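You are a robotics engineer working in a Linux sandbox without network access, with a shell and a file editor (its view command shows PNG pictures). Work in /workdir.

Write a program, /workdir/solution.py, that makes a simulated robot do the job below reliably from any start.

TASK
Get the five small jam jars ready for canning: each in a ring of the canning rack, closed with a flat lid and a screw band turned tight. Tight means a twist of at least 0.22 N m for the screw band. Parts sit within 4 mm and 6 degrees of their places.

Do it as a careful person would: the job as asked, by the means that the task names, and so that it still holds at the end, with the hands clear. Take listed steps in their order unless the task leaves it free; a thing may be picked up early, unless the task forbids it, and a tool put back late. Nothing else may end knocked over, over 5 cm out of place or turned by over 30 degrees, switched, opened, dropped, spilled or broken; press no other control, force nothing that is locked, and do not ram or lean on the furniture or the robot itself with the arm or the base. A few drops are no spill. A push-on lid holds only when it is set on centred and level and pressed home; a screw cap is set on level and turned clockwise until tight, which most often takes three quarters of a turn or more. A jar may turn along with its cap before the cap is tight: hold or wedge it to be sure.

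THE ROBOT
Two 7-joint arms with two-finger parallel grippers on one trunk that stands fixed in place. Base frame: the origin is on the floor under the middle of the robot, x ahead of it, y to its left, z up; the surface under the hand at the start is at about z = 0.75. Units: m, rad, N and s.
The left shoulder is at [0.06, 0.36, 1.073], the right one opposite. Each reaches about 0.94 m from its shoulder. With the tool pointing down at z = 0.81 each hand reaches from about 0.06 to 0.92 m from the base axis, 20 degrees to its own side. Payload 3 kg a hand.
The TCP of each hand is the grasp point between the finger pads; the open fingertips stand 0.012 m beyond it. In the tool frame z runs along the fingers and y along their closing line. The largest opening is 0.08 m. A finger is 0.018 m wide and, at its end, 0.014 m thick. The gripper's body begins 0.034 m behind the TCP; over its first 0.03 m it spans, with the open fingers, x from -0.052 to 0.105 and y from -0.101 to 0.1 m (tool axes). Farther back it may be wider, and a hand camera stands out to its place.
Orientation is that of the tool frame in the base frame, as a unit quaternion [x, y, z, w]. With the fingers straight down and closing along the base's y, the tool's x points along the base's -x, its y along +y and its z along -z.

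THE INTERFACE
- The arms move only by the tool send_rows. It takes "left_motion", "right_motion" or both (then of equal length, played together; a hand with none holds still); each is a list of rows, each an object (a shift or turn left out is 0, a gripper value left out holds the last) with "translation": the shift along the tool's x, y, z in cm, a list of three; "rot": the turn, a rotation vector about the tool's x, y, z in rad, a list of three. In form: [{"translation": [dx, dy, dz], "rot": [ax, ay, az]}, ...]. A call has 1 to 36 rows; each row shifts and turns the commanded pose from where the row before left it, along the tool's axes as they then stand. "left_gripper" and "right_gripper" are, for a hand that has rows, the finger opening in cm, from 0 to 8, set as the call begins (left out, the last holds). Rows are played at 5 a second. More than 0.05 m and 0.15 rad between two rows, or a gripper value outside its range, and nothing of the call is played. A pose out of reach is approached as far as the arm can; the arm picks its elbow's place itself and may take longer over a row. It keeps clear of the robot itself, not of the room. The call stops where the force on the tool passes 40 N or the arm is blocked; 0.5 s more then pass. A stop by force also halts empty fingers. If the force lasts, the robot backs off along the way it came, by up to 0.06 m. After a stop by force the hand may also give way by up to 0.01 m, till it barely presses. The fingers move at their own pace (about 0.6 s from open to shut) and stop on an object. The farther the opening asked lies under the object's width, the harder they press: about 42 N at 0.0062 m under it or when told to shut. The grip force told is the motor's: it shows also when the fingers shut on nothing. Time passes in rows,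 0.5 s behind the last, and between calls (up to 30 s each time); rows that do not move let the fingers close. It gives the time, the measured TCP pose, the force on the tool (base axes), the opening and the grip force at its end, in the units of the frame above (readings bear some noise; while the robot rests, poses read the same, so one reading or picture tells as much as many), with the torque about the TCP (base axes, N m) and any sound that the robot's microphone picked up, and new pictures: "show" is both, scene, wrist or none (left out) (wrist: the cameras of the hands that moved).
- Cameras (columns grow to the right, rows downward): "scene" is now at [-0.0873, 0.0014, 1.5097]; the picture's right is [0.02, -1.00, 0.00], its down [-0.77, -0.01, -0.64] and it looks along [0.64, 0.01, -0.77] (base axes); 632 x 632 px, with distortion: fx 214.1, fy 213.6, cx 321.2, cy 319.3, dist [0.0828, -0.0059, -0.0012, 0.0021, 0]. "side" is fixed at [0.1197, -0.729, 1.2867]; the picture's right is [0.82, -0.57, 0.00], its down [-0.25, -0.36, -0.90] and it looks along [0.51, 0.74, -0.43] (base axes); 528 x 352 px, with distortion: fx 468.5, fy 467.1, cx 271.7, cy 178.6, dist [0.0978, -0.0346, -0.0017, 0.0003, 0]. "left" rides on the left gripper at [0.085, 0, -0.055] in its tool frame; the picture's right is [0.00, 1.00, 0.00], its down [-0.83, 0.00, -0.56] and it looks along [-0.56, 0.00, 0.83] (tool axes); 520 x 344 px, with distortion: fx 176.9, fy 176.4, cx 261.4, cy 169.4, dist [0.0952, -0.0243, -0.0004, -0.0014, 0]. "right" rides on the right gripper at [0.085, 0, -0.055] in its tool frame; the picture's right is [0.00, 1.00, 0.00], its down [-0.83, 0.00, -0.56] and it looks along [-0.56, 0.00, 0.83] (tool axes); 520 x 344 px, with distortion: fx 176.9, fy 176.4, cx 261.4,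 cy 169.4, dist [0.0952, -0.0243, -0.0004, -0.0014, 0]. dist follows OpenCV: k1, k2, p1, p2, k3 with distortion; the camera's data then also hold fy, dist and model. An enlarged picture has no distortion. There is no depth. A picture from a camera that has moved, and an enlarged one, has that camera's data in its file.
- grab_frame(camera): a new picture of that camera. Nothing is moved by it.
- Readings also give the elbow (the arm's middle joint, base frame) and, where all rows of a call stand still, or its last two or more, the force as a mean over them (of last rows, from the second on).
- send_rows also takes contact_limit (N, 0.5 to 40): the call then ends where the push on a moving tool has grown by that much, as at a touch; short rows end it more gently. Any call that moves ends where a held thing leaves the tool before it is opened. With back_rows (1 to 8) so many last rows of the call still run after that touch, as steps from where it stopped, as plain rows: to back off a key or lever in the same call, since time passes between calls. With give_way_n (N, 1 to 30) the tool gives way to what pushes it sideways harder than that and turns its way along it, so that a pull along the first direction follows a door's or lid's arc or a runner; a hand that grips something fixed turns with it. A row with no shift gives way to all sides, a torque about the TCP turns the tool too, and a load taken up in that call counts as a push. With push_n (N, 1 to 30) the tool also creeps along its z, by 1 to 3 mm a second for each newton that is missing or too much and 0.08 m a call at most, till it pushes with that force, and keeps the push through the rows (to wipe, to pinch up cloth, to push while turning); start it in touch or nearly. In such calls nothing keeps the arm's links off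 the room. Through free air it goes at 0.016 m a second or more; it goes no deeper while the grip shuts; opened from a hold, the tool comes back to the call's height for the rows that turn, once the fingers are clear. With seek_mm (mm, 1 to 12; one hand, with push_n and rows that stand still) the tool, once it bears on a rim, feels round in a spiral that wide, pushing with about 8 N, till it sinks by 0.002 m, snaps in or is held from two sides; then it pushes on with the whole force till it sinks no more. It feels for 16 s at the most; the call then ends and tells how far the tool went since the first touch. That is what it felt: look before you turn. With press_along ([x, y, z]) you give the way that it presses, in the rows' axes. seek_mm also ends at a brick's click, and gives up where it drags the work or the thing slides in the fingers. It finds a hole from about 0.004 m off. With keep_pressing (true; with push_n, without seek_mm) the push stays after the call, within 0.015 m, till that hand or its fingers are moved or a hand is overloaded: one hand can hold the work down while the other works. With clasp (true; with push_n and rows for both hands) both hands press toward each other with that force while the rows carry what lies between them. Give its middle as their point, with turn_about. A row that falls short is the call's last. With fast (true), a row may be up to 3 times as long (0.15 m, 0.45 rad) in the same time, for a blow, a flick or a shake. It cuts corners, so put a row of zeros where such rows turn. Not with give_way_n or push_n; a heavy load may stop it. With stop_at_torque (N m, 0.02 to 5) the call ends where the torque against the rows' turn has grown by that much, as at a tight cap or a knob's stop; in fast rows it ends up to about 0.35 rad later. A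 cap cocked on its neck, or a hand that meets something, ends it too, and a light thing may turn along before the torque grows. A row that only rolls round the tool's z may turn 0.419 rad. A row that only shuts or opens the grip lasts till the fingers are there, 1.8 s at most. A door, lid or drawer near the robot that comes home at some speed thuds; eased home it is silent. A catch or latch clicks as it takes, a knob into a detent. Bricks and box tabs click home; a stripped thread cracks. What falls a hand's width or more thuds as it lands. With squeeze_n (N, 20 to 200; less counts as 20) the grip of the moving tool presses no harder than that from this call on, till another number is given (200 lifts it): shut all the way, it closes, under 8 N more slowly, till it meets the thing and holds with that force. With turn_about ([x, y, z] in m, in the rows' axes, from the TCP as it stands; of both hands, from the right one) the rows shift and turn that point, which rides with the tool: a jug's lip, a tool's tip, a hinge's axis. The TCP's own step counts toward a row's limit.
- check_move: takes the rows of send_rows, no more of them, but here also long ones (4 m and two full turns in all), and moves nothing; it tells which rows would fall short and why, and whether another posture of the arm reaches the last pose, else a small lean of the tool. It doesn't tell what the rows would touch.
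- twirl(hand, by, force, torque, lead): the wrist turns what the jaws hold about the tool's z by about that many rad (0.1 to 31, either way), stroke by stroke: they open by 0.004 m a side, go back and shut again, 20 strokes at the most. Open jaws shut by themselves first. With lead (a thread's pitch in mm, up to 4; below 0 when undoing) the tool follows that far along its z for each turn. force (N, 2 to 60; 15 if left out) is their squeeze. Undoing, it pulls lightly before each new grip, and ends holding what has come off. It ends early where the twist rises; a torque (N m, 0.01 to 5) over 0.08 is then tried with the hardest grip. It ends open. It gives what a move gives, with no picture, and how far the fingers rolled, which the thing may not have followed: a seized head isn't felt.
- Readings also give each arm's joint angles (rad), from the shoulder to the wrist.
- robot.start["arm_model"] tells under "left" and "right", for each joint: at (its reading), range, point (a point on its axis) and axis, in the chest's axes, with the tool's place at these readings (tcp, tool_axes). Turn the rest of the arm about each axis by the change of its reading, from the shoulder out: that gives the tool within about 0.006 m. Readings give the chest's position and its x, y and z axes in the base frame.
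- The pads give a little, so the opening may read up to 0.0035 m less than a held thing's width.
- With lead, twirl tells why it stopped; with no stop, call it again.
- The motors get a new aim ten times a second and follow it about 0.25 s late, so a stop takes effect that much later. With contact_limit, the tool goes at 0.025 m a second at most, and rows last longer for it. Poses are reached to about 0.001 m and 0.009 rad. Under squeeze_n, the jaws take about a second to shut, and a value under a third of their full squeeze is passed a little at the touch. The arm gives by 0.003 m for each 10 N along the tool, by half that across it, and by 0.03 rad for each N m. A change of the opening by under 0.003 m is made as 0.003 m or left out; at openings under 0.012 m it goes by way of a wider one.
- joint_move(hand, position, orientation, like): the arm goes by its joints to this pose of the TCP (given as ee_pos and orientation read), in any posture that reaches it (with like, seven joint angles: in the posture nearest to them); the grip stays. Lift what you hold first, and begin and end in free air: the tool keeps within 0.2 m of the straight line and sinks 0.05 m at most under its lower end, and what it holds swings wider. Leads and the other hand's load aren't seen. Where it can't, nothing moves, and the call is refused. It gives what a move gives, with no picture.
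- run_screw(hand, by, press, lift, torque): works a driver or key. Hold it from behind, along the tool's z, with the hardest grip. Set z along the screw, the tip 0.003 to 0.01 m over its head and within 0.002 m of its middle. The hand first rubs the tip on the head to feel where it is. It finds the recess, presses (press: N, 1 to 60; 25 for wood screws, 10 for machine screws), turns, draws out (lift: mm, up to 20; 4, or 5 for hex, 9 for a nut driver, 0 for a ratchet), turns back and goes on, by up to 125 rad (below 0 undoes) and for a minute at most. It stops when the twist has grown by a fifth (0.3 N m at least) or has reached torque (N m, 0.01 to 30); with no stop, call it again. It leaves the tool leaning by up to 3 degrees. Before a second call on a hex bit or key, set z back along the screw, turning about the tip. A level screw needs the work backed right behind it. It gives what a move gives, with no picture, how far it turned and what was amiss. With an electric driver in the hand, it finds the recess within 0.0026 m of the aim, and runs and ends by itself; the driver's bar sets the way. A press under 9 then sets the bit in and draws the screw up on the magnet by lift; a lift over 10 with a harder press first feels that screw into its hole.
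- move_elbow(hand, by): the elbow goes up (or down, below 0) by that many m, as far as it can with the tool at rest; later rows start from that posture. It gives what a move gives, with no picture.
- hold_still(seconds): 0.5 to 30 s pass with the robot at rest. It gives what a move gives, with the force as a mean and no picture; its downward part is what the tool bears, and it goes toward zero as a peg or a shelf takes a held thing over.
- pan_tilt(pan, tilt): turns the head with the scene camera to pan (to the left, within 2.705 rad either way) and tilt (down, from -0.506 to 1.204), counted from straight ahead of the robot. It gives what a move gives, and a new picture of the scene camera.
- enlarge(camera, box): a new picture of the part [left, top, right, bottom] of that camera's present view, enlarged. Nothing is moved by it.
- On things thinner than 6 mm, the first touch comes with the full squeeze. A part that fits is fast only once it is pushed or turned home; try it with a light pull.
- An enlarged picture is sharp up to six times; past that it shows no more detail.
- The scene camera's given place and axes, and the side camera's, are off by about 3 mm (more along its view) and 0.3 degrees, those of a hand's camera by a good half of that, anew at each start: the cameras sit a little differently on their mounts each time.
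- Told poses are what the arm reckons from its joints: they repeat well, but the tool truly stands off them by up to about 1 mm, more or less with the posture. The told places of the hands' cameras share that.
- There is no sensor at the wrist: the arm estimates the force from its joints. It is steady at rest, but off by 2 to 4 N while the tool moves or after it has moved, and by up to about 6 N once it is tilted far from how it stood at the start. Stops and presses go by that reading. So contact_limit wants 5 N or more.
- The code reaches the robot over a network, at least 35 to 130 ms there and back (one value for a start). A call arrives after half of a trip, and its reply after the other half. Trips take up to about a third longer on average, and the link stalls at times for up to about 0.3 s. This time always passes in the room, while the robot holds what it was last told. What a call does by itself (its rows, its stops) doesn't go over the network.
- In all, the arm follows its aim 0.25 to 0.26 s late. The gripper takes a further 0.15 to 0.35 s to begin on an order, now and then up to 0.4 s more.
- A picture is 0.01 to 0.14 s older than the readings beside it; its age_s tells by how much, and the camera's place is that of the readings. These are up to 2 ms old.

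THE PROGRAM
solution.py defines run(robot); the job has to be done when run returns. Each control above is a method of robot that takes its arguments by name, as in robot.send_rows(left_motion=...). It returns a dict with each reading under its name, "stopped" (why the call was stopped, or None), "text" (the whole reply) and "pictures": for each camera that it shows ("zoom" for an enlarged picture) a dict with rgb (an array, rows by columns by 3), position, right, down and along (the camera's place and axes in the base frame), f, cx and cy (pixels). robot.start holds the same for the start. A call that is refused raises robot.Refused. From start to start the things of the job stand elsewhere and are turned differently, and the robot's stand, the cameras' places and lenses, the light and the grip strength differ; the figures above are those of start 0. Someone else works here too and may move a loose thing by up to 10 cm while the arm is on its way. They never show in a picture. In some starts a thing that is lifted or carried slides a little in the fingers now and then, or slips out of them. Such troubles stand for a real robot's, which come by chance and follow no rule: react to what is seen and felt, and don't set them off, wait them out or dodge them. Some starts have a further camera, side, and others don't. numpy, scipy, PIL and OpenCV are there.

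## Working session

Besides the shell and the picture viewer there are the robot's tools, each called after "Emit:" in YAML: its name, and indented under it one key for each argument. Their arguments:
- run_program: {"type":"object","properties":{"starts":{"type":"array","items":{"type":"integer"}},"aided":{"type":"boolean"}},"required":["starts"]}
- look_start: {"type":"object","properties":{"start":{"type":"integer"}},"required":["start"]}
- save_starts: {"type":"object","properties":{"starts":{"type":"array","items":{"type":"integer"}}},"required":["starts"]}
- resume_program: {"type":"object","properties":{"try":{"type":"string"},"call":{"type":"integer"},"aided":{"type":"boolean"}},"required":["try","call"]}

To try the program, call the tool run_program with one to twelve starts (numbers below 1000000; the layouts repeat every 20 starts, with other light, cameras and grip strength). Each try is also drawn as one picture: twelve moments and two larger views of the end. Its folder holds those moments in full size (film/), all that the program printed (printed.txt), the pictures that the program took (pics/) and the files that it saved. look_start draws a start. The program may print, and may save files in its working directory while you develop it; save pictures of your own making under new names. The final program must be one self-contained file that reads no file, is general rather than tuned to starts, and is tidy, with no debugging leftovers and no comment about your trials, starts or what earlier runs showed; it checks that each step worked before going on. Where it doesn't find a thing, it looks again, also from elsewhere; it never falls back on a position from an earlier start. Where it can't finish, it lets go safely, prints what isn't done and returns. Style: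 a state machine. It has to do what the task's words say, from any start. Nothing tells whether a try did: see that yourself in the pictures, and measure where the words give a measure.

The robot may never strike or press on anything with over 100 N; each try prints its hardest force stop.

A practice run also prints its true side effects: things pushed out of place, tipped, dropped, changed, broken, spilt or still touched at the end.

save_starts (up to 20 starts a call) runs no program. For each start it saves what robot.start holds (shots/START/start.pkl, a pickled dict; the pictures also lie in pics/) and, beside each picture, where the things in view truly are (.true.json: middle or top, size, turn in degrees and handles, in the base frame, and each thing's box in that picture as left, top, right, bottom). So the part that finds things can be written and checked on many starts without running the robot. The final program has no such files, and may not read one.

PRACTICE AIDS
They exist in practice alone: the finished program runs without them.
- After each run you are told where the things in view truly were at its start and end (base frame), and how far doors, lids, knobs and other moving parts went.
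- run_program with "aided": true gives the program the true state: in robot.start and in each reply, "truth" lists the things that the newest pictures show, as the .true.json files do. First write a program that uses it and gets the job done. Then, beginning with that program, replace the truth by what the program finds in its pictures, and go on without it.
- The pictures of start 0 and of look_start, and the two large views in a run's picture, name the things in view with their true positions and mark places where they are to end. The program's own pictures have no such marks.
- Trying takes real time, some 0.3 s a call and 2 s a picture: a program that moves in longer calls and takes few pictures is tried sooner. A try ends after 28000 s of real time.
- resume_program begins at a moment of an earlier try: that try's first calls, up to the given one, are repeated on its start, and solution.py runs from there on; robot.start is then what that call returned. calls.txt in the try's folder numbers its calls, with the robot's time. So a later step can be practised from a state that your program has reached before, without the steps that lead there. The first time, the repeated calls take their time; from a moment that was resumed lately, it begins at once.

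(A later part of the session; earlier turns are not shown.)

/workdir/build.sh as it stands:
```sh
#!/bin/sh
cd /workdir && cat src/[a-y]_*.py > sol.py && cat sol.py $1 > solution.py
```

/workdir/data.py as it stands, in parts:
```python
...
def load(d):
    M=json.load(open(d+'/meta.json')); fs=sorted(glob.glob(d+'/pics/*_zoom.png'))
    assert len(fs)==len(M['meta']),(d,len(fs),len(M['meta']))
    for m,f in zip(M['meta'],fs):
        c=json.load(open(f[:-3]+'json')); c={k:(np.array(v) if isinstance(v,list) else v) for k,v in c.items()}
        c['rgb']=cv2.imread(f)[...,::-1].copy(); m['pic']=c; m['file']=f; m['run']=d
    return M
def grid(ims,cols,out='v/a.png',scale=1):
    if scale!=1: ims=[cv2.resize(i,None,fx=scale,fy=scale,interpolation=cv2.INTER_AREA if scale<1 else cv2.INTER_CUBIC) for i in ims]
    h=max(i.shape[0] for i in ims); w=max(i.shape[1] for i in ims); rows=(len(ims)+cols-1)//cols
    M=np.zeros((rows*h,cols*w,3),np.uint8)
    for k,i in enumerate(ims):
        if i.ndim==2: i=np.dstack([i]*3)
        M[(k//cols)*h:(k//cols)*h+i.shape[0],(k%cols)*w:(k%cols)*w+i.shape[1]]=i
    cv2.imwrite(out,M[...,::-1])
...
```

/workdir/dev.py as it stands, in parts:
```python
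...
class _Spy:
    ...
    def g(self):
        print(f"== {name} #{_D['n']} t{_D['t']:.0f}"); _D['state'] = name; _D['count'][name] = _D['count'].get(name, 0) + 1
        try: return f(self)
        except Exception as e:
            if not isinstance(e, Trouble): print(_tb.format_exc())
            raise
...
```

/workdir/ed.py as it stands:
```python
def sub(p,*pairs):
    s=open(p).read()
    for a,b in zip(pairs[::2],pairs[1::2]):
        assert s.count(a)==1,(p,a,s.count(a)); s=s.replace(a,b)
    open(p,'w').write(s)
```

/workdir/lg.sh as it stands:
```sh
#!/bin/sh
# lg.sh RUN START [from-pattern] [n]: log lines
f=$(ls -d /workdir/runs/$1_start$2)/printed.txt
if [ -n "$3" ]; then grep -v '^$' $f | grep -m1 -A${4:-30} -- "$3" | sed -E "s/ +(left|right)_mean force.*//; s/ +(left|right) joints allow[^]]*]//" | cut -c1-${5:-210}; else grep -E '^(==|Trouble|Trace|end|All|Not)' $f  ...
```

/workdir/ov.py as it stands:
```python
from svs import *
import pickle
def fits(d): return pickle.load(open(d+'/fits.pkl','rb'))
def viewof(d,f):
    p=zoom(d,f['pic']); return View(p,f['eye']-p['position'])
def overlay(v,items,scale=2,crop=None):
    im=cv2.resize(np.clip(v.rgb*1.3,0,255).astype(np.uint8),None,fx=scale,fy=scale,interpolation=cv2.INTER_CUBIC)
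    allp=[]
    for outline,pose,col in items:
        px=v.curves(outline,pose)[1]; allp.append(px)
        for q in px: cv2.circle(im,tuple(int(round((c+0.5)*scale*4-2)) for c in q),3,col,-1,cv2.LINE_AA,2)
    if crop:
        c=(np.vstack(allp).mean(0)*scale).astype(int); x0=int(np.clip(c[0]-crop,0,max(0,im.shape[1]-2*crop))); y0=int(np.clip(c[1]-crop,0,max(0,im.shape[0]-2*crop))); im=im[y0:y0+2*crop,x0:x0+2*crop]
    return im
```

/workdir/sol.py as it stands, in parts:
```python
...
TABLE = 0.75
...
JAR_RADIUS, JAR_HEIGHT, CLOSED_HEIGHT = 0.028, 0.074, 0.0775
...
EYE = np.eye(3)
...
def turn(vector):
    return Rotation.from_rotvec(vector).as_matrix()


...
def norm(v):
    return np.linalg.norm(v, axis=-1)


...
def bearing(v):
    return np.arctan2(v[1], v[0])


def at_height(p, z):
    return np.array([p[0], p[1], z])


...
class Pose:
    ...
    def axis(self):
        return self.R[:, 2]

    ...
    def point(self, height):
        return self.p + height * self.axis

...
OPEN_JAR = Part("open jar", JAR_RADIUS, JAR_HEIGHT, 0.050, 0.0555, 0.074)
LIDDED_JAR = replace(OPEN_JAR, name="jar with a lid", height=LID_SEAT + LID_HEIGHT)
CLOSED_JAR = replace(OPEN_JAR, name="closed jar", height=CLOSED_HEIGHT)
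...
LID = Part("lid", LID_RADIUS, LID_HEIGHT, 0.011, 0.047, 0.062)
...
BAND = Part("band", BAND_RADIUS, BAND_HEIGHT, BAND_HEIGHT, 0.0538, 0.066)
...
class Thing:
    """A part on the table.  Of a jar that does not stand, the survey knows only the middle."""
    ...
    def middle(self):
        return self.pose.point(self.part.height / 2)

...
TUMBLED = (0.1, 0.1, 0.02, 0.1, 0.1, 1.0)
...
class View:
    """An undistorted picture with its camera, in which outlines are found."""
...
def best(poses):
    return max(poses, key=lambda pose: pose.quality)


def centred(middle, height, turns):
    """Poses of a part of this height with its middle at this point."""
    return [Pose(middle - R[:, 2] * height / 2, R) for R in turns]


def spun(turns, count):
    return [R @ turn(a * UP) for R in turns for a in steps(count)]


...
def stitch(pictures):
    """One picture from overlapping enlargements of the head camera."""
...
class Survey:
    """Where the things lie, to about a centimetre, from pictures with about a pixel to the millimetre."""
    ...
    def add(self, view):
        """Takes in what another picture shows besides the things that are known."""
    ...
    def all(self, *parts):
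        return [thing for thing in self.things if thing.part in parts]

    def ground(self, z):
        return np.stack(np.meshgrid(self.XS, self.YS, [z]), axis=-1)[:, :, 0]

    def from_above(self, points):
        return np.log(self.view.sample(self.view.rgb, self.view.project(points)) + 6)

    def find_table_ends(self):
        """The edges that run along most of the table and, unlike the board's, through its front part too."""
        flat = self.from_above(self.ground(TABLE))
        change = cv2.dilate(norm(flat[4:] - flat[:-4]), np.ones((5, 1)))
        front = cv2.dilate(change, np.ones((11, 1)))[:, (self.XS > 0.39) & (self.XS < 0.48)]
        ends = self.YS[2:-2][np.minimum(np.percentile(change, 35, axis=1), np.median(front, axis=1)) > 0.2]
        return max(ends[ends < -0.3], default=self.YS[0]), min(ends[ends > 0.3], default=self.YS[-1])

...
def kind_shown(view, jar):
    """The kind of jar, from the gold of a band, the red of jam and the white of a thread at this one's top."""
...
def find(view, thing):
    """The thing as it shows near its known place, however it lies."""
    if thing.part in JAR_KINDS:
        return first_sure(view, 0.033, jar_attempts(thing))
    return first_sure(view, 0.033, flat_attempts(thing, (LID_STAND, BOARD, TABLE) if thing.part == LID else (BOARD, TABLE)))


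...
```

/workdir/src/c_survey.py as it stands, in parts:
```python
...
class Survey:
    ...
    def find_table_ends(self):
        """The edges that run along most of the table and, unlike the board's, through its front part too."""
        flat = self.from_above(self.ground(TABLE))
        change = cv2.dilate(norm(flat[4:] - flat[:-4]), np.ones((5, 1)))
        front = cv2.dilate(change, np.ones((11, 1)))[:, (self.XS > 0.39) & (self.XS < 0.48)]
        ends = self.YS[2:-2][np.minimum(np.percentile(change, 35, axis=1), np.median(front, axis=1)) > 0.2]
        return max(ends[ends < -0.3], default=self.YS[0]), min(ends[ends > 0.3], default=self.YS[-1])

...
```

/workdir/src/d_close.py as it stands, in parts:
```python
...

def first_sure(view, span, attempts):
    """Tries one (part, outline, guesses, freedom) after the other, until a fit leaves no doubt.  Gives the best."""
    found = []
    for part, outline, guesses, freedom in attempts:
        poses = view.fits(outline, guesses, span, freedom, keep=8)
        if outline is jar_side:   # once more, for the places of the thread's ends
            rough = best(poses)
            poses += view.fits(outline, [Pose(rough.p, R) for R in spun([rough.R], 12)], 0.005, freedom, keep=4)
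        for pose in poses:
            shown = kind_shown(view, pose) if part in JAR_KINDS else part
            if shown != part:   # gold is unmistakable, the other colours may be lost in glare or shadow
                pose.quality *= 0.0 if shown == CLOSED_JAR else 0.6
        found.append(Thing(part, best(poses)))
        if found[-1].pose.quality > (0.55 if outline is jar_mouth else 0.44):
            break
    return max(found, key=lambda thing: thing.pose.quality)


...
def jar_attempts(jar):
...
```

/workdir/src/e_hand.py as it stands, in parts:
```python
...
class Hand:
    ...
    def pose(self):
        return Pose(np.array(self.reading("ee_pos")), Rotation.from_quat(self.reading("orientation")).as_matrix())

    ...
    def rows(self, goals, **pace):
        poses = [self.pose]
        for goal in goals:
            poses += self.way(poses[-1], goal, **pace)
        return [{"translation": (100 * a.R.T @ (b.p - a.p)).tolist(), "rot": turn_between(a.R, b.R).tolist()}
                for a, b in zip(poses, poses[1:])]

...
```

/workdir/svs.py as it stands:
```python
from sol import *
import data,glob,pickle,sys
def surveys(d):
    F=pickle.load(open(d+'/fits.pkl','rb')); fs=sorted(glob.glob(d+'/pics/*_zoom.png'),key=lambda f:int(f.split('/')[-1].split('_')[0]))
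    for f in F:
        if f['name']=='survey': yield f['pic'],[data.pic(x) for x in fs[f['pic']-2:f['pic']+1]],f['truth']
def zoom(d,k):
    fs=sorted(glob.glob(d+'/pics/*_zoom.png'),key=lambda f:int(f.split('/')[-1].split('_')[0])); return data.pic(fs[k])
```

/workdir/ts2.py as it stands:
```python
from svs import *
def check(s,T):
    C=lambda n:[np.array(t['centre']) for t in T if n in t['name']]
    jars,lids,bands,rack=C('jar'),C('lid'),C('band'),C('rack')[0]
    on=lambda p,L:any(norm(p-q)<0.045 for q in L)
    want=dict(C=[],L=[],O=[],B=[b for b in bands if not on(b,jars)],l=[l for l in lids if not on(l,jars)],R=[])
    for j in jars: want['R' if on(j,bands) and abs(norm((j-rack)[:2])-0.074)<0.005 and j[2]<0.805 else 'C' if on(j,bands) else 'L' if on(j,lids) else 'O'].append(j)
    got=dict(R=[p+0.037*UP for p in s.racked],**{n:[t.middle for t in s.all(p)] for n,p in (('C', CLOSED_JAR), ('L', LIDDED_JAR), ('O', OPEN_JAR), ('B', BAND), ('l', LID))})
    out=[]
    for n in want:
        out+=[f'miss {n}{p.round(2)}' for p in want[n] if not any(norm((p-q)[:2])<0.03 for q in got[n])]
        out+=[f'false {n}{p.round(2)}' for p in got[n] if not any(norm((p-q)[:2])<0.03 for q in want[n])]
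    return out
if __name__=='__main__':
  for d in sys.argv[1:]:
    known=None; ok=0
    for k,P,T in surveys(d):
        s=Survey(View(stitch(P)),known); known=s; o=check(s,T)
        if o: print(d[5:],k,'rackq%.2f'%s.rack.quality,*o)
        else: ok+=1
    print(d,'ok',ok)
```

Emit:
resume_program:
  try: "024_start181"
  call: 547
  aided: true

```text
start 181: the program ran to its end; ended at 1352 s after 214 calls; force stops 0; side effects: none; picture: runs/028_start181/film.png
truly, at the start (base frame, m): canning rack middle [0.705, 0.086, 0.774], turned -90.0 degrees; small jam jar middle [0.766, 0.266, 0.799], turned -115.0 degrees; flat lid middle [0.548, -0.005, 0.781], turned -90.0 degrees; small jam jar middle [0.572, 0.435, 0.799], turned -175.0 degrees; flat lid middle [0.547, -0.08, 0.781], turned -90.0 degrees; small jam jar middle [0.698, 0.468, 0.799], turned -93.0 degrees; flat lid middle [0.547, -0.155, 0.781], turned -90.0 degrees; small jam jar middle [0.661, 0.25, 0.799], turned 23.0 degrees; flat lid middle [0.546, -0.23, 0.781], turned -90.0 degrees; small jam jar middle [0.449, 0.304, 0.778], turned 87.0 degrees; flat lid middle [0.546, -0.305, 0.781], turned -90.0 degrees; screw band middle [0.779, -0.104, 0.769], turned -90.0 degrees; screw band middle [0.806, -0.305, 0.769], turned -3.0 degrees; screw band middle [0.609, -0.406, 0.757], turned -52.0 degrees; screw band middle [0.695, -0.142, 0.769], turned -84.0 degrees; screw band middle [0.71, -0.409, 0.757], turned -61.0 degrees
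truly, at the end (base frame, m): canning rack middle [0.705, 0.086, 0.774], turned -90.0 degrees; small jam jar middle [0.728, 0.016, 0.803], turned -94.0 degrees; flat lid middle [0.779, 0.086, 0.84], turned 26.0 degrees; small jam jar middle [0.646, 0.129, 0.803], turned -95.0 degrees; flat lid middle [0.728, 0.155, 0.84], turned 55.0 degrees; small jam jar middle [0.646, 0.043, 0.803], turned 61.0 degrees; flat lid middle [0.729, 0.016, 0.84], turned -9.0 degrees; small jam jar middle [0.728, 0.155, 0.803], turned 117.0 degrees; flat lid middle [0.647, 0.13, 0.84], turned 74.0 degrees; small jam jar middle [0.779, 0.086, 0.803], turned -30.0 degrees; flat lid middle [0.645, 0.042, 0.84], turned 158.0 degrees; screw band middle [0.728, 0.016, 0.836], turned 115.0 degrees; screw band middle [0.646, 0.043, 0.836], turned -8.0 degrees; screw band middle [0.779, 0.086, 0.836], turned 176.0 degrees; screw band middle [0.728, 0.155, 0.836], turned -168.0 degrees; screw band middle [0.646, 0.129, 0.836], turned -160.0 degrees
```

```bash
cd /workdir; ./lg.sh 028 181; grep -v '^$' runs/028*/printed.txt | grep -E '^==|plan|contact_limit|Trouble|gripper=0.0|reach' | cut -c1-150
```

```text
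surve#0 inspe#4 
  Trouble: a jar does not stand in its ring
fetch#17 surve#31 inspe#36 fetch#49 screw#57 tight#67 rack#94 surve#116 inspe#121 fetch#134 screw#148 tight#158 rack#187 surve#207 finis#212 
  All five jars stand closed in the rack.
== survey #0 t0
== inspect #4 t983
Trouble: a jar does not stand in its ring
== fetch_jar #17 t1016
  plan open jar left tilt0 roll46 cost0.21 stretch0.421
  plan closed jar left tilt66 roll-51 cost1.94 stretch0.443
    #24 t1044 l n11 contact_limit=7.0 p[451.4,42.7,778.2] F[0.4, 2.2, 0.9] w73.6 q0.3,-2.2 
    #25 t1046 l n1 gripper=0.0 p[451.6,42.5,778.3] F[0.1, 1.2, 0.7] w54.7 q0.3,-2.3 
    #29 t1059 l n10 contact_limit=6.0 p[410.,-48.,802.8] F[2.9, 1.1, 0.3] w54.5 q0.2,0.2 stopped in row 9 (left hand): TOUCH, as far along as the tool
== survey #31 t1062
== inspect #36 t1068
== fetch_jar #49 t1083
== screw #57 t1105
    #63 t1113 r n6 contact_limit=7.0 p[411.4,-49.3,827.2] F[0.4, 0.2, 1.4] w65.9 q0.2,-3.1 
    #64 t1114 r n1 gripper=0.0 p[411.2,-49.2,827.4] F[0.0, 0.5, 0.9] w53.5 q0.1,-3.1 
== tighten #67 t1119
    #74 t1129 r n6 contact_limit=7.0 p[412.2,-48.1,825.7] F[2.1, 1.3, 0.7] w66.4 q-0.0,-1.5 
    #75 t1131 r n1 gripper=0.0 p[412.1,-48.3,825.6] F[2.2, 1.5, 0.8] w53.6 q-0.0,-1.5 
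    #78 t1137 l n11 contact_limit=10.0 p[412.2,-48.,867.7] F[4.6, 2.6, -1.4] w79.6 q-0.3,-2.8 
    #80 t1140 l n1 gripper=0.0 p[412.1,-48.,867.8] F[4.1, 2.9, -1.5] w55.3 q-0.3,-2.8 
    #92 t1155 r n10 contact_limit=6.0 p[411.2,-48.4,826.1] F[2.2, 2.9, -2.2] w53.3 q-0.1,-1.4 stopped in row 9 (right hand): TOUCH, as far along as th
== rack #94 t1158
  plan closed jar left tilt0 roll33 cost0.31 stretch0.581
  plan closed jar left tilt0 roll34 cost0.31 stretch0.580
  plan closed jar left tilt0 roll34 cost0.23 stretch0.453
  plan closed jar left tilt0 roll34 cost0.23 stretch0.452
    #108 t1186 l n6 contact_limit=7.0 p[410.8,-48.1,825.8] F[-0.7, -1.9, 0.3] w68.0 q0.2,-0.1 
    #109 t1188 l n1 gripper=0.0 p[410.8,-48.5,826.] F[0.5, -0.6, -0.5] w53.5 q0.2,-0.1 
    #114 t1198 l n9 contact_limit=7.0 p[646.,42.1,841.9] F[1.4, -1.4, -2.8] w53.5 q0.0,-0.2 stopped in row 9 (left hand): TOUCH, as far along as the t
== survey #116 t1200
== inspect #121 t1204
== fetch_jar #134 t1220
  plan closed jar right tilt24 roll-63 cost1.17 stretch0.647
  plan closed jar right tilt24 roll-63 cost1.14 stretch0.649
    #140 t1245 r n12 contact_limit=7.0 p[712.1,8.7,825.6] F[0.5, 2.0, 1.8] w74.3 q-0.1,0.2 
    #141 t1247 r n1 gripper=0.0 p[712.,8.8,825.7] F[0.7, 1.3, 1.7] w55.6 q-0.1,0.2 
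    #144 t1255 r n10 contact_limit=6.0 p[411.7,-49.2,804.2] F[-0.5, 2.0, -0.6] w55.4 q0.0,-0.0 stopped in row 10 (right hand): TOUCH, as far along as 
== screw #148 t1260
    #154 t1268 r n6 contact_limit=7.0 p[411.,-50.3,827.7] F[0.4, 2.4, 1.3] w66.1 q0.3,-3.0 
    #155 t1270 r n1 gripper=0.0 p[410.9,-50.2,827.8] F[0.2, 2.6, 0.5] w53.3 q0.3,-3.0 
== tighten #158 t1274
    #165 t1285 r n6 contact_limit=7.0 p[411.5,-49.8,825.2] F[2.9, 1.9, 0.3] w66.2 q0.1,-1.4 
    #166 t1286 r n1 gripper=0.0 p[411.4,-49.9,825.3] F[1.4, 0.7, -0.5] w54.0 q0.1,-1.4 
    #169 t1292 l n10 contact_limit=10.0 p[411.3,-50.1,868.4] F[3.0, 1.8, -2.1] w79.9 q-0.3,-2.8 
    #171 t1295 l n1 gripper=0.0 p[411.1,-50.,868.3] F[2.9, 1.6, -2.0] w54.7 q-0.3,-2.8 
    #185 t1312 r n10 contact_limit=6.0 p[411.6,-50.2,825.4] F[0.9, 3.5, -2.1] w53.5 q0.1,-1.2 stopped in row 9 (right hand): TOUCH, as far along as th
== rack #187 t1315
  plan closed jar right tilt0 roll-44 cost0.34 stretch0.679
  plan closed jar right tilt0 roll-44 cost0.35 stretch0.680
  plan closed jar right tilt0 roll-46 cost0.19 stretch0.382
  plan closed jar right tilt0 roll-46 cost0.19 stretch0.383
    #195 t1331 r n6 contact_limit=7.0 p[412.1,-49.5,826.7] F[-0.3, 1.0, 1.7] w68.0 q-0.0,0.0 
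    #197 t1333 r n1 gripper=0.0 p[411.8,-50.2,825.8] F[-0.3, 0.5, 2.3] w53.8 q-0.0,0.0 
    #205 t1345 r n9 contact_limit=7.0 p[728.6,16.4,841.9] F[0.4, 2.3, -3.3] w53.8 q-0.1,-0.0 stopped in row 9 (right hand): TOUCH, as far along as the
== survey #207 t1347
== finish #212 t1352
```

```bash
cd /workdir && python3 - <<'E'
from ov import *
ims=[]
for d in ('runs/024_start183','runs/024_start191'):
    B=[]
    for k in (0,11):
        s=Survey(View(stitch([zoom(d,k+i) for i in range(3)]))); B.append([t for t in s.all(BAND)])
        print(d[-3:],k,sorted((t.middle[:2]*1000).round().astype(int).tolist() for t in B[-1]))
    ims+=[zoom(d,k)['rgb'] for k in (10,14,15,16)]
data.grid(ims,4,scale=0.75)
E
./build.sh; (python3 ts2.py runs/020_start14[1-6] > ts2.a 2>&1 & python3 ts2.py runs/020_start15? runs/019_start13[1-6] > ts2.b 2>&1; wait); cat ts2.a ts2.b | cut -c1-200 | tail -30
```

```text
183 0 [[645, -173], [656, -27], [662, -293], [796, -346], [796, -55]]
183 11 [[645, -173], [650, -288], [709, -42], [795, -55], [796, -346]]
191 0 [[661, -316], [674, -66], [687, -237], [743, -335], [789, -50]]
191 11 [[661, -316], [687, -237], [708, -151], [743, -335], [789, -50]]
Traceback (most recent call last):
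  File "/workdir/ts2.py", line 18, in <module>
    s=Survey(View(stitch(P)),known); known=s; o=check(s,T)
                                                ~~~~~^^^^^
  File "/workdir/ts2.py", line 4, in check
    jars,lids,bands,rack=C('jar'),C('lid'),C('band'),C('rack')[0]
                         ~^^^^^^^
  File "/workdir/ts2.py", line 3, in <lambda>
    C=lambda n:[np.array(t['centre']) for t in T if n in t['name']]
                                               ^
TypeError: 'NoneType' object is not iterable
Traceback (most recent call last):
  File "/workdir/ts2.py", line 18, in <module>
    s=Survey(View(stitch(P)),known); known=s; o=check(s,T)
                                                ~~~~~^^^^^
  File "/workdir/ts2.py", line 4, in check
    jars,lids,bands,rack=C('jar'),C('lid'),C('band'),C('rack')[0]
                         ~^^^^^^^
  File "/workdir/ts2.py", line 3, in <lambda>
    C=lambda n:[np.array(t['centre']) for t in T if n in t['name']]
                                               ^
TypeError: 'NoneType' object is not iterable
```

View /workdir/v/a.png

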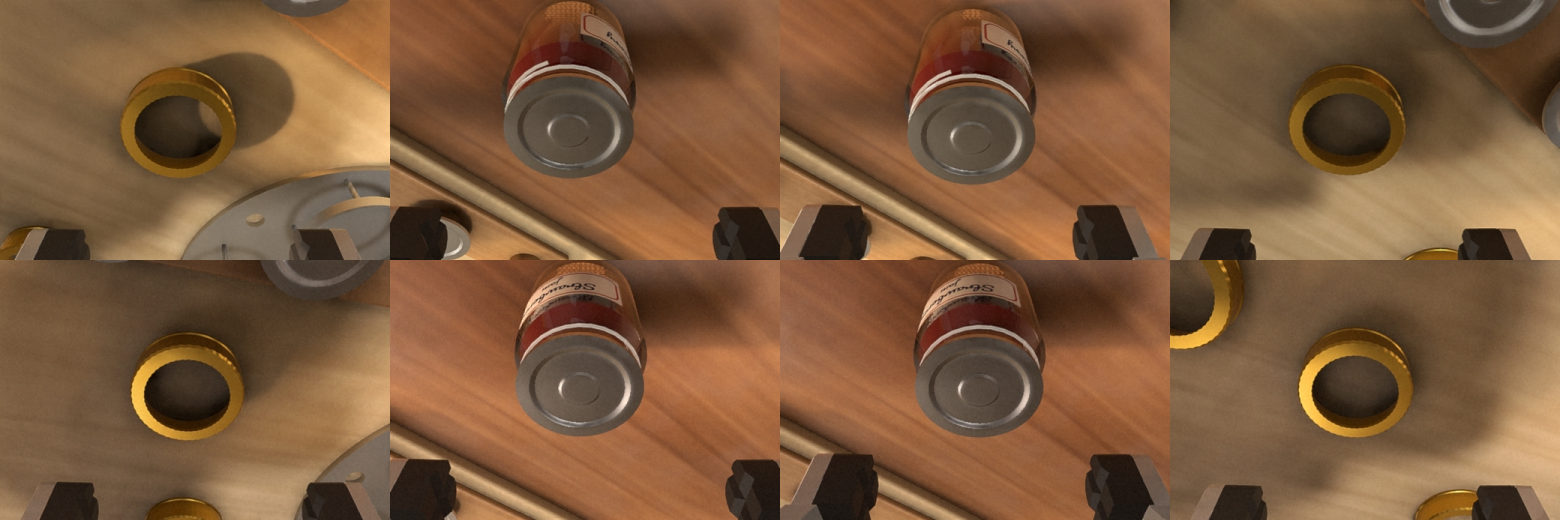

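```bash
cd /workdir && cat > tb3.py <<'E'
from svs import *
S=pickle.load(open('first_surveys.pkl','rb')); rows=[]
for st in sorted(S,key=lambda s:(s%20,s)):
    s=Survey.__new__(Survey); s.view=View(S[st]); e=s.find_table_ends()
    flat = s.from_above(s.ground(TABLE)); change = cv2.dilate(norm(flat[4:] - flat[:-4]), np.ones((5, 1)))
    front = np.median(cv2.dilate(change, np.ones((11, 1)))[:, (s.XS > 0.39) & (s.XS < 0.48)],axis=1); whole=np.percentile(change,35,axis=1); Y=s.YS[2:-2]
    both=np.minimum(front,whole)
    inside=(Y>e[0]+0.04)&(Y<e[1]-0.04)&(abs(Y)>0.3)
    rows.append((st,both[abs(Y-e[0]+0.01)<0.02].max(),both[abs(Y-e[1]-0.01)<0.02].max() if e[1]<0.74 else 9,both[inside].max(),whole[inside].max()))
r=np.array(rows)
for c,n,sg in ((1,'right end',1),(2,'left end',1),(3,'inside',-1),(4,'inside, old rule',-1)):
    o=np.argsort(sg*r[:,c])[:6]; print(n,[(int(r[i,0]),round(r[i,c],2).item()) for i in o])
E
python3 tb3.py
cat > tb4.py <<'E'
from ov import *
for d in sorted(glob.glob('runs/01[89]_start*')):
    try: F=fits(d)
    except Exception: continue
    done=set()
    for f in F:
        if f['name']=='jar_side' and f['res'][2]>0.25 and f['pic'] not in done and f.get('truth'):
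            done.add(f['pic']); g=Pose(*f['guess']); m=g.point(0.037)
            tt=min((t for t in f['truth'] if 'jar' in t['name']),key=lambda t:norm(m-t['centre']))
            if tt['tilt']<60: continue
            r=find(viewof(d,f),Thing(OPEN_JAR,Pose(at_height(m,0.748),EYE),False))
            old=max(x['res'][2] for x in F if x.get('pic')==f['pic'] and 'res' in x)
            print(d[5:],f['pic'],r.part.name,'q old %.2f new %.2f'%(old,r.pose.quality),'err',((r.pose.point(0.037)-tt['centre'])*1000).round(1),'tilt',round(np.degrees(r.pose.tilt)),flush=True)
E
timeout 400 python3 tb4.py
```

```text
right end [(49, 0.66), (172, 0.67), (46, 0.71), (104, 0.71), (41, 0.75), (88, 0.75)]
left end [(131, 0.75), (91, 0.79), (154, 0.8), (51, 0.81), (116, 0.82), (136, 0.83)]
inside [(183, 0.18), (113, 0.16), (198, 0.15), (179, 0.15), (141, 0.15), (158, 0.15)]
inside, old rule [(198, 0.21), (183, 0.18), (158, 0.17), (135, 0.17), (179, 0.17), (113, 0.16)]
018_start102 68 open jar q old 0.63 new 0.67 err [-1.2  2.   0. ] tilt 90
018_start102 73 open jar q old 0.52 new 0.52 err [-1.3 -1.1  1.7] tilt 90
018_start102 90 open jar q old 0.62 new 0.62 err [-1.6 -0.4  1.1] tilt 89
018_start102 95 open jar q old 0.64 new 0.64 err [-0.8  1.6  1.2] tilt 90
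018_start102 100 open jar q old 0.54 new 0.54 err [-0.9 -0.9  0.6] tilt 89
018_start102 118 open jar q old 0.61 new 0.66 err [-1.2 -0.8  0.6] tilt 90
018_start102 123 open jar q old 0.57 new 0.63 err [-1.2  1.3  0.6] tilt 90
018_start106 3 open jar q old 0.38 new 0.49 err [0.1 0.6 0.5] tilt 90
018_start113 3 open jar q old 0.62 new 0.62 err [ 1.   0.2 -1.5] tilt 90
018_start116 334 closed jar q old 0.47 new 0.47 err [-1.9 -0.6  2.8] tilt 89
018_start116 550 closed jar q old 0.48 new 0.39 err [1.3 0.5 0.1] tilt 91
018_start116 555 closed jar q old 0.42 new 0.36 err [-0.6  0.3  0.8] tilt 91
018_start116 725 closed jar q old 0.45 new 0.45 err [-0.5  1.6  0.9] tilt 88
019_start120 73 open jar q old 0.62 new 0.68 err [0.5 1.6 0.3] tilt 90
019_start122 58 open jar q old 0.60 new 0.61 err [-0.7  1.   0.9] tilt 91
019_start122 62 open jar q old 0.58 new 0.58 err [ 0.2 -0.6  0.7] tilt 90
019_start122 82 open jar q old 0.61 new 0.62 err [-0.4 -2.1  1.1] tilt 90
019_start126 3 open jar q old 0.47 new 0.45 err [ 4.1  1.3 -3.1] tilt 86
019_start126 8 open jar q old 0.36 new 0.27 err [-3.1 -2.6  6. ] tilt 92
019_start126 9 open jar q old 0.34 new 0.26 err [0.3 0.7 8.5] tilt 93
019_start129 3 open jar q old 0.65 new 0.65 err [ 1.  -0.5  2.5] tilt 90
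019_start133 3 open jar q old 0.56 new 0.57 err [ 2.1 -1.9 -4.2] tilt 90
019_start133 7 open jar q old 0.54 new 0.55 err [ 2.6 -1.3 -4.2] tilt 90
019_start135 80 open jar q old 0.52 new 0.64 err [-1.   1.3 -0.4] tilt 91
019_start136 63 closed jar q old 0.48 new 0.47 err [-2.  -0.1  1.3] tilt 92
019_start139 71 open jar q old 0.69 new 0.69 err [1.2 1.9 0.1] tilt 90
```

```bash
cd /workdir && python3 - <<'E'
from ed import sub
sub('src/c_survey.py','np.median(front, axis=1)) > 0.2]','np.median(front, axis=1)) > 0.4]')
E
./build.sh; cat > tb5.py <<'E'
from svs import *
S=pickle.load(open('first_surveys.pkl','rb')); ks=sorted(S)[int(sys.argv[1])::2]
for st in ks:
    s=Survey(View(S[st])); n=(len(s.all(OPEN_JAR)),len(s.all(CLOSED_JAR,LIDDED_JAR)),len(s.all(BAND)),len(s.all(LID)),len(s.racked))
    if n!=(5,0,5,5,0) or abs(s.board_half[1]-0.416)>0.012: print(st,n,s.board_half,flush=True)
print('done',len(ks))
E
python3 tb5.py 0 > tb5.a & python3 tb5.py 1 > tb5.b; wait; cat tb5.a tb5.b
python3 - <<'E'
from ov import *
d='runs/019_start126'; F=fits(d); ims=[]
for k in (3,8,9):
    f=[f for f in F if f.get('pic')==k and f['name']=='jar_side'][0]; v=viewof(d,f)
    m=Pose(*f['guess']).point(0.037); r=find(v,Thing(OPEN_JAR,Pose(at_height(m,0.748),EYE),False))
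    tt=min((t for t in f['truth'] if 'jar' in t['name']),key=lambda t:norm(m-t['centre']))
    print(k,r.pose.quality,kind_shown(v,r.pose),r.pose.axis.round(2),tt['centre'],tt['yaw'],m)
    ims.append(overlay(v,[(jar_side,r.pose,(0,255,0))],1.5))
data.grid(ims,2)
E
grep -v '^$' runs/019_start126/printed.txt | grep -v -E 'fit pic.*q0\.[01]' | head -50 | cut -c1-170
```

```text
done 41
124 (5, 0, 5, 6, 0) [0.1575 0.4125]
197 (5, 0, 5, 7, 0) [0.162  0.4155]
done 40
3 0.45460097939133787 Part(name='open jar', radius=0.028, height=0.074, grip_height=0.05, width=0.0555, opening=0.074) [0.99 0.08 0.06] [0.45, 0.144, 0.777] 94.0 [0.45204942 0.14116446 0.778     ]
8 0.2696096461001182 Part(name='open jar', radius=0.028, height=0.074, grip_height=0.05, width=0.0555, opening=0.074) [ 0.76 -0.65 -0.04] [0.41, -0.045, 0.787] -8.0 [ 0.43498318 -0.04860055  0.778     ]
9 0.2632319916862633 Part(name='open jar', radius=0.028, height=0.074, grip_height=0.05, width=0.0555, opening=0.074) [ 0.5  -0.86 -0.06] [0.41, -0.045, 0.787] -8.0 [ 0.40343206 -0.03930492  0.79      ]
== survey #0 t0
    #1 t2 joint_move left p[319.6,580.1,1000.] q-0.1 
    #2 t4 joint_move right p[319.6,-580.2,999.5] q-0.1 
  survey pic2 rack[717.5,-37.5] q0.41 racked0 O:(62,34 q62) (64,16 q60) (71,34 q64) (74,13 q46) (45,14 q0) B:(68,-48 q38) (78,-51 q48) (62,-33 q36) (64,-24 q40) (78,-23 q
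== fetch_jar #6 t6
  plan open jar left tilt0 roll44 cost0.19 stretch0.367
    #7 t18 joint_move left p[451.4,140.7,939.9] q0.1 
    #8 t19 l n3 gripper=7.4 p[452.4,141.4,892.1] F[-0.5, 0.3, 1.9] w74.0 q0.1,-0.0 
  fit pic3 jar_mouth q0.26 p[436.,142.4,754.8] tilt14.7 err [-7.1,4.8,13.6] tt90
  fit pic3 jar_side q0.47 p[415.6,142.4,772.1] tilt86.9 err [2.4,1.2,-2.9] tt90
  fit pic3 closed_side q0.35 p[490.6,148.4,778.] tilt88.4 err [3.7,1.8,2.] tt90
  fit pic3 jar_mouth q0.22 p[427.,155.8,769.5] tilt7.4 err [-18.3,11.3,29.2] tt90
  fit pic3 jar_mouth q0.22 p[420.6,148.1,771.7] tilt18.5 err [-18.3,7.8,29.8] tt90
  fit pic3 jar_side q0.25 p[408.8,141.8,785.1] tilt87.1 err [-4.8,4.,10.] tt90
  fit pic3 closed_top q0.20 p[428.,185.5,772.1] tilt18.8 err [-207.4,405.9,69.4] tt0
  fit pic3 closed_side q0.28 p[476.5,148.5,788.9] tilt91.1 err [-10.4,1.7,11.2] tt90
  fit pic3 lidded_top q0.20 p[426.,143.8,787.] tilt9.9 err [-26.6,5.6,46.4] tt90
  fit pic3 jar_side q0.20 p[436.1,179.5,812.7] tilt87.9 err [-8.2,-1.1,37.] tt90
  plan open jar left tilt70 roll-104 cost2.09 stretch0.425
    #10 t55 l n24 gripper=7.4 p[492.3,154.8,864.6] F[0.5, -0.2, 0.5] w74.0 q0.2,-2.8 
    #11 t56 l n3 gripper=7.4 p[477.9,149.9,818.6] F[-0.3, -2.0, -0.7] w74.0 q0.2,-2.8 
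    #12 t59 l n11 contact_limit=7.0 p[465.2,146.1,775.] F[1.8, -1.3, 0.9] w74.0 q0.2,-2.9 stopped in row 11 (left hand): TOUCH, as far along as the tool got stopped in ro
    #13 t61 l n1 gripper=0.0 p[465.3,146.,775.1] F[2.4, -2.6, 0.0] w55.0 q0.2,-2.8 
    #14 t62 l n3  p[465.5,146.1,799.9] F[1.0, 0.5, -3.6] w55.0 q0.2,-2.8 
    #15 t69 l n31  p[410.2,-49.9,850.4] F[-0.5, 0.4, -1.7] w55.0 q-0.2,0.8 
    #16 t73 l n19  p[410.6,-50.,820.2] F[-4.4, -0.2, -2.8] w55.0 q0.2,0.2 
    #17 t76 l n10 contact_limit=6.0 p[409.6,-49.6,803.3] F[-5.0, 1.0, 2.9] w55.0 q0.2,0.2 stopped in row 8 (left hand): TOUCH, as far along as the tool got stopped in row
    #18 t77 l n5 contact_limit=6.0 p[409.6,-49.2,803.3] F[-5.4, 1.3, 2.6] w55.0 q0.2,0.2 stopped in row 3 (left hand): TOUCH, as far along as the tool got stopped in row 
    #19 t78 l n1 gripper=7.4 p[409.7,-49.7,803.3] F[-4.8, 0.9, 1.7] w74.1 q0.2,0.2 
    #20 t79 l n3  p[409.5,-2.9,821.] F[-5.6, -2.7, 0.9] w74.1 q0.1,0.2 
    #21 t84 l n19  p[320.5,579.8,999.8] F[0.4, -0.5, -0.6] w74.1 q-0.4,-0.5 
    #22 t85 joint_move left p[320.5,579.7,1000.2] q-0.1 
    #23 t88 joint_move right p[409.9,-49.6,939.5] q0.1 
    #24 t89 r n3 gripper=8.0 p[410.2,-50.4,874.] F[1.2, -1.8, -1.4] w80.0 q0.1,-2.3 
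  fit pic4 jar_mouth q0.20 p[409.3,-43.5,751.1] tilt0.0 err [-0.7,1.5,1.1] tt180
  fit pic4 lidded_top q0.21 p[413.9,-47.9,749.3] tilt2.6 err [3.1,-1.5,-0.8] tt180
  fit pic4 closed_top q0.20 p[420.2,-46.3,756.4] tilt0.0 err [-215.8,196.7,57.4] tt0
  fit pic4 jar_mouth q0.32 p[410.4,-40.8,752.8] tilt2.8 err [-0.1,2.5,2.8] tt180
  fit pic4 lidded_top q0.21 p[413.9,-47.9,749.3] tilt2.6 err [3.1,-1.5,-0.8] tt180
  fit pic4 closed_top q0.21 p[419.3,-46.7,756.2] tilt0.7 err [-216.,196.7,57.2] tt0
Trouble: the jar is not where it stood
== recover #25 t89
    #26 t91 r n1 gripper=8.0 p[410.3,-50.4,874.3] F[1.0, -2.0, -1.3] w80.0 q0.1,-2.3 
    #27 t92 r n3  p[409.6,-50.5,924.] F[1.5, -0.4, -0.2] w80.0 q0.1,-2.4 
== survey #27 t92
    #28 t94 r n2  p[409.7,-50.1,940.4] F[1.6, -0.3, 0.1] w80.0 q0.1,-2.4 
    #29 t96 joint_move right p[319.6,-580.1,1000.4] q-0.1 
  survey pic7 rack[717.3,-37.2] q0.41 racked0 O:(62,34 q62) (64,16 q57) (71,34 q63) (74,13 q45) (43,-5 q0) B:(68,-48 q39) (78,-51 q47) (62,-33 q40) (64,-24 q39) (78,-23 q
== fetch_jar #32 t96
  plan open jar right tilt0 roll-135 cost0.21 stretch0.405
```

View /workdir/v/a.png

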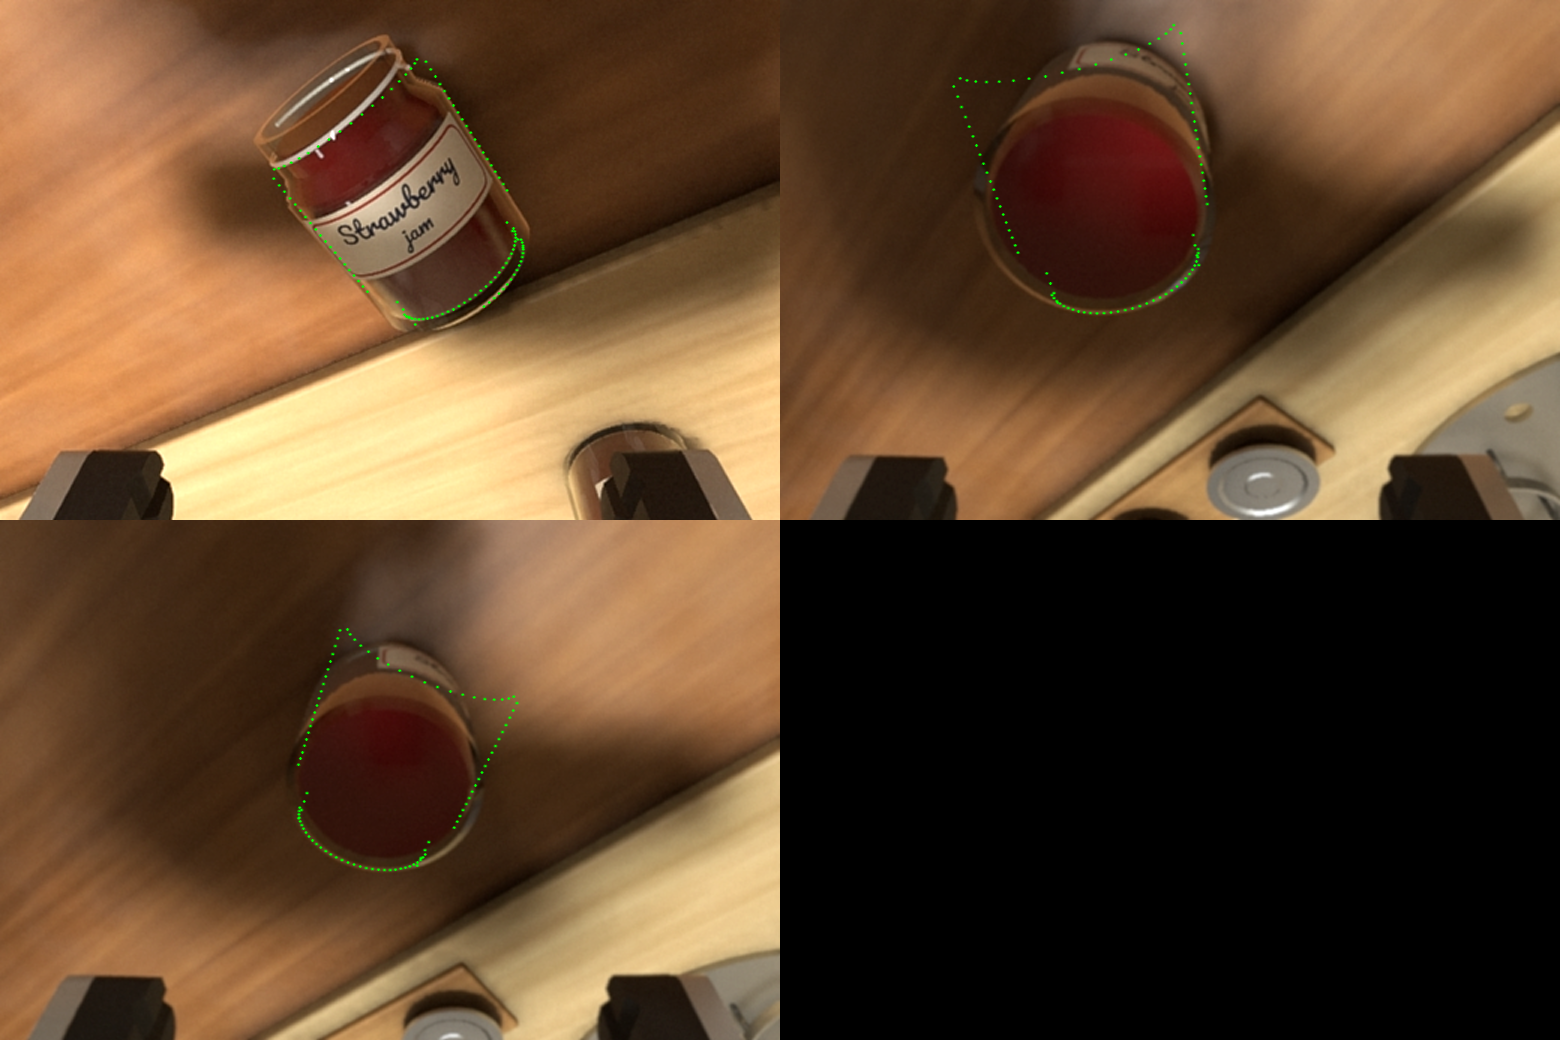

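```bash
cd /workdir && python3 - <<'E'
from ed import sub
sub('src/d_close.py',
'''        if outline is jar_side:   # once more, for the places of the thread's ends
            rough = best(poses)
            poses += view.fits(outline, [Pose(rough.p, R) for R in spun([rough.R], 12)], 0.005, freedom, keep=4)
''','''        if outline is jar_side:
            poses += both_ways_round(view, best(poses))
''',
'''(0.55 if outline is jar_mouth else 0.44)''','''(0.55 if part == OPEN_JAR else 0.44)''',
'''def first_sure(view, span, attempts):
''','''def both_ways_round(view, jar):
    """Finer fits of an open jar on its side, with the mouth at either end and the thread's ends anywhere."""
    middle = jar.point(JAR_HEIGHT / 2)
    return [fit for R in (jar.R, jar.R @ turn(np.pi * EYE[0]))
            for fit in view.fits(jar_side, centred(middle, JAR_HEIGHT, spun([R], 12)), 0.012, TUMBLED, keep=4)]


def first_sure(view, span, attempts):
''')
E
./build.sh; cat > tb6.py <<'E'
from ov import *
cases=[]
for d in sorted(glob.glob('runs/01[89]_start*')+glob.glob('runs/020_start*')):
    try: F=fits(d)
    except Exception: continue
    done=set()
    for f in F:
        if f['name']=='jar_side' and f['res'][2]>0.33 and f['pic'] not in done:
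            done.add(f['pic'])
            top=max((x for x in F if x.get('pic')==f['pic'] and 'res' in x),key=lambda x:x['res'][2])
            if top['name']=='jar_side' and not (d.endswith('126') and f['pic']>3): cases.append((d,f['pic'],f['eye'],Pose(*f['res']).point(0.037)))
for d,k in (('runs/024_start186',3),('runs/024_start181',3),('runs/024_start190',3)):
    p=zoom(d,k); s=Survey(View(stitch([zoom(d,i) for i in range(3)]))); cases.append((d,k,p['position'],[t for t in s.things if not t.stands][0].middle))
rng=np.random.default_rng(1)
for d,k,eye,m in cases[int(sys.argv[1])::2]:
    p=zoom(d,k); v=View(p,eye-p['position']); out=[]
    for i in range(2):
        th=Thing(OPEN_JAR,Pose(at_height(m+rng.normal(0,0.005,3),0.748),EYE),False); ps=[]
        for a in list(jar_attempts(th))[5:9:2]:
            f=v.fits(a[1],a[2],0.033,a[3],keep=8); ps+=f+both_ways_round(v,best(f))
        for q in ps:
            if kind_shown(v,q)!=OPEN_JAR: q.quality*=0.6
        b=best(ps); o=best([q for q in ps if q.axis@b.axis<0])
        out.append('%.2f/%.2f yaw%4.0f'%(b.quality,o.quality,np.degrees(bearing(b.axis))))
    print(d[5:],k,*out,sep='  ',flush=True)
E
python3 tb6.py 0 > tb6.a & python3 tb6.py 1 > tb6.b; wait; sort tb6.a tb6.b
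python3 - <<'E'
import pickle,numpy as np,sol,good_023
S=pickle.load(open('first_surveys.pkl','rb'))
for st in (124,197):
    for M in (good_023,sol):
        s=M.Survey(M.View(S[st])); print(st,M.__name__,np.round(s.table_ends,3),[(t.middle[:2].round(2).tolist(),round(float(t.pose.quality),2)) for t in s.all(M.LID)])
E
```

```text
018_start102  100  0.54/0.20 yaw  83  0.54/0.20 yaw  83
018_start102  118  0.66/0.20 yaw  83  0.66/0.20 yaw  83
018_start102  123  0.63/0.27 yaw  83  0.63/0.28 yaw  83
018_start102  68  0.67/0.24 yaw  92  0.67/0.24 yaw  92
018_start102  73  0.52/0.19 yaw -43  0.52/0.18 yaw -43
018_start102  90  0.63/0.22 yaw  83  0.63/0.22 yaw  83
018_start102  95  0.64/0.29 yaw  83  0.64/0.27 yaw  83
018_start106  3  0.49/0.17 yaw-175  0.49/0.18 yaw-175
018_start113  3  0.62/0.23 yaw 179  0.62/0.23 yaw 179
018_start116  550  0.32/0.27 yaw  22  0.32/0.31 yaw -69
018_start116  555  0.31/0.20 yaw  45  0.31/0.20 yaw  45
019_start120  73  0.67/0.24 yaw  87  0.66/0.24 yaw  87
019_start122  58  0.60/0.22 yaw  92  0.61/0.22 yaw  92
019_start122  62  0.57/0.26 yaw -45  0.57/0.24 yaw -45
019_start122  82  0.62/0.23 yaw  83  0.62/0.22 yaw  83
019_start126  3  0.66/0.46 yaw-176  0.66/0.42 yaw-176
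019_start129  3  0.65/0.24 yaw-178  0.65/0.24 yaw-178
019_start133  3  0.57/0.28 yaw 179  0.56/0.28 yaw 179
019_start133  7  0.55/0.24 yaw 180  0.55/0.25 yaw 180
019_start135  80  0.64/0.22 yaw  94  0.64/0.21 yaw  94
019_start136  63  0.30/0.26 yaw  28  0.30/0.26 yaw  28
019_start139  71  0.69/0.23 yaw  94  0.69/0.23 yaw  94
020_start141  3  0.64/0.26 yaw 177  0.64/0.26 yaw 177
020_start142  62  0.68/0.23 yaw  92  0.68/0.24 yaw  92
020_start142  66  0.56/0.22 yaw -45  0.54/0.22 yaw -46
020_start142  82  0.69/0.41 yaw  84  0.70/0.41 yaw  84
020_start146  3  0.62/0.27 yaw-176  0.62/0.25 yaw-176
020_start150  3  0.67/0.40 yaw 178  0.68/0.40 yaw 178
020_start151  73  0.69/0.26 yaw  82  0.69/0.25 yaw  82
020_start151  77  0.62/0.23 yaw -45  0.63/0.22 yaw -45
024_start181  3  0.66/0.27 yaw 178  0.67/0.27 yaw 178
024_start186  3  0.58/0.21 yaw-175  0.57/0.21 yaw-175
024_start190  3  0.65/0.23 yaw 178  0.65/0.26 yaw 178
124 good_023 [-0.57   0.606] [([0.6, -0.35], 0.56), ([0.6, -0.27], 0.59), ([0.6, -0.2], 0.57), ([0.6, -0.05], 0.56), ([0.6, -0.12], 0.53), ([0.83, -0.11], 0.23)]
124 sol [-0.57   0.609] [([0.6, -0.35], 0.56), ([0.6, -0.27], 0.59), ([0.6, -0.2], 0.57), ([0.6, -0.05], 0.56), ([0.6, -0.12], 0.53), ([0.83, -0.11], 0.23)]
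197 good_023 [-0.63   0.555] [([0.57, -0.44], 0.66), ([0.57, -0.37], 0.76), ([0.58, -0.22], 0.6), ([0.58, -0.29], 0.66), ([0.58, -0.14], 0.58), ([0.81, -0.2], 0.23), ([0.82, 0.18], 0.26)]
197 sol [-0.63   0.558] [([0.57, -0.44], 0.66), ([0.57, -0.37], 0.76), ([0.58, -0.22], 0.6), ([0.58, -0.29], 0.66), ([0.58, -0.14], 0.58), ([0.81, -0.2], 0.23), ([0.82, 0.18], 0.26)]
```

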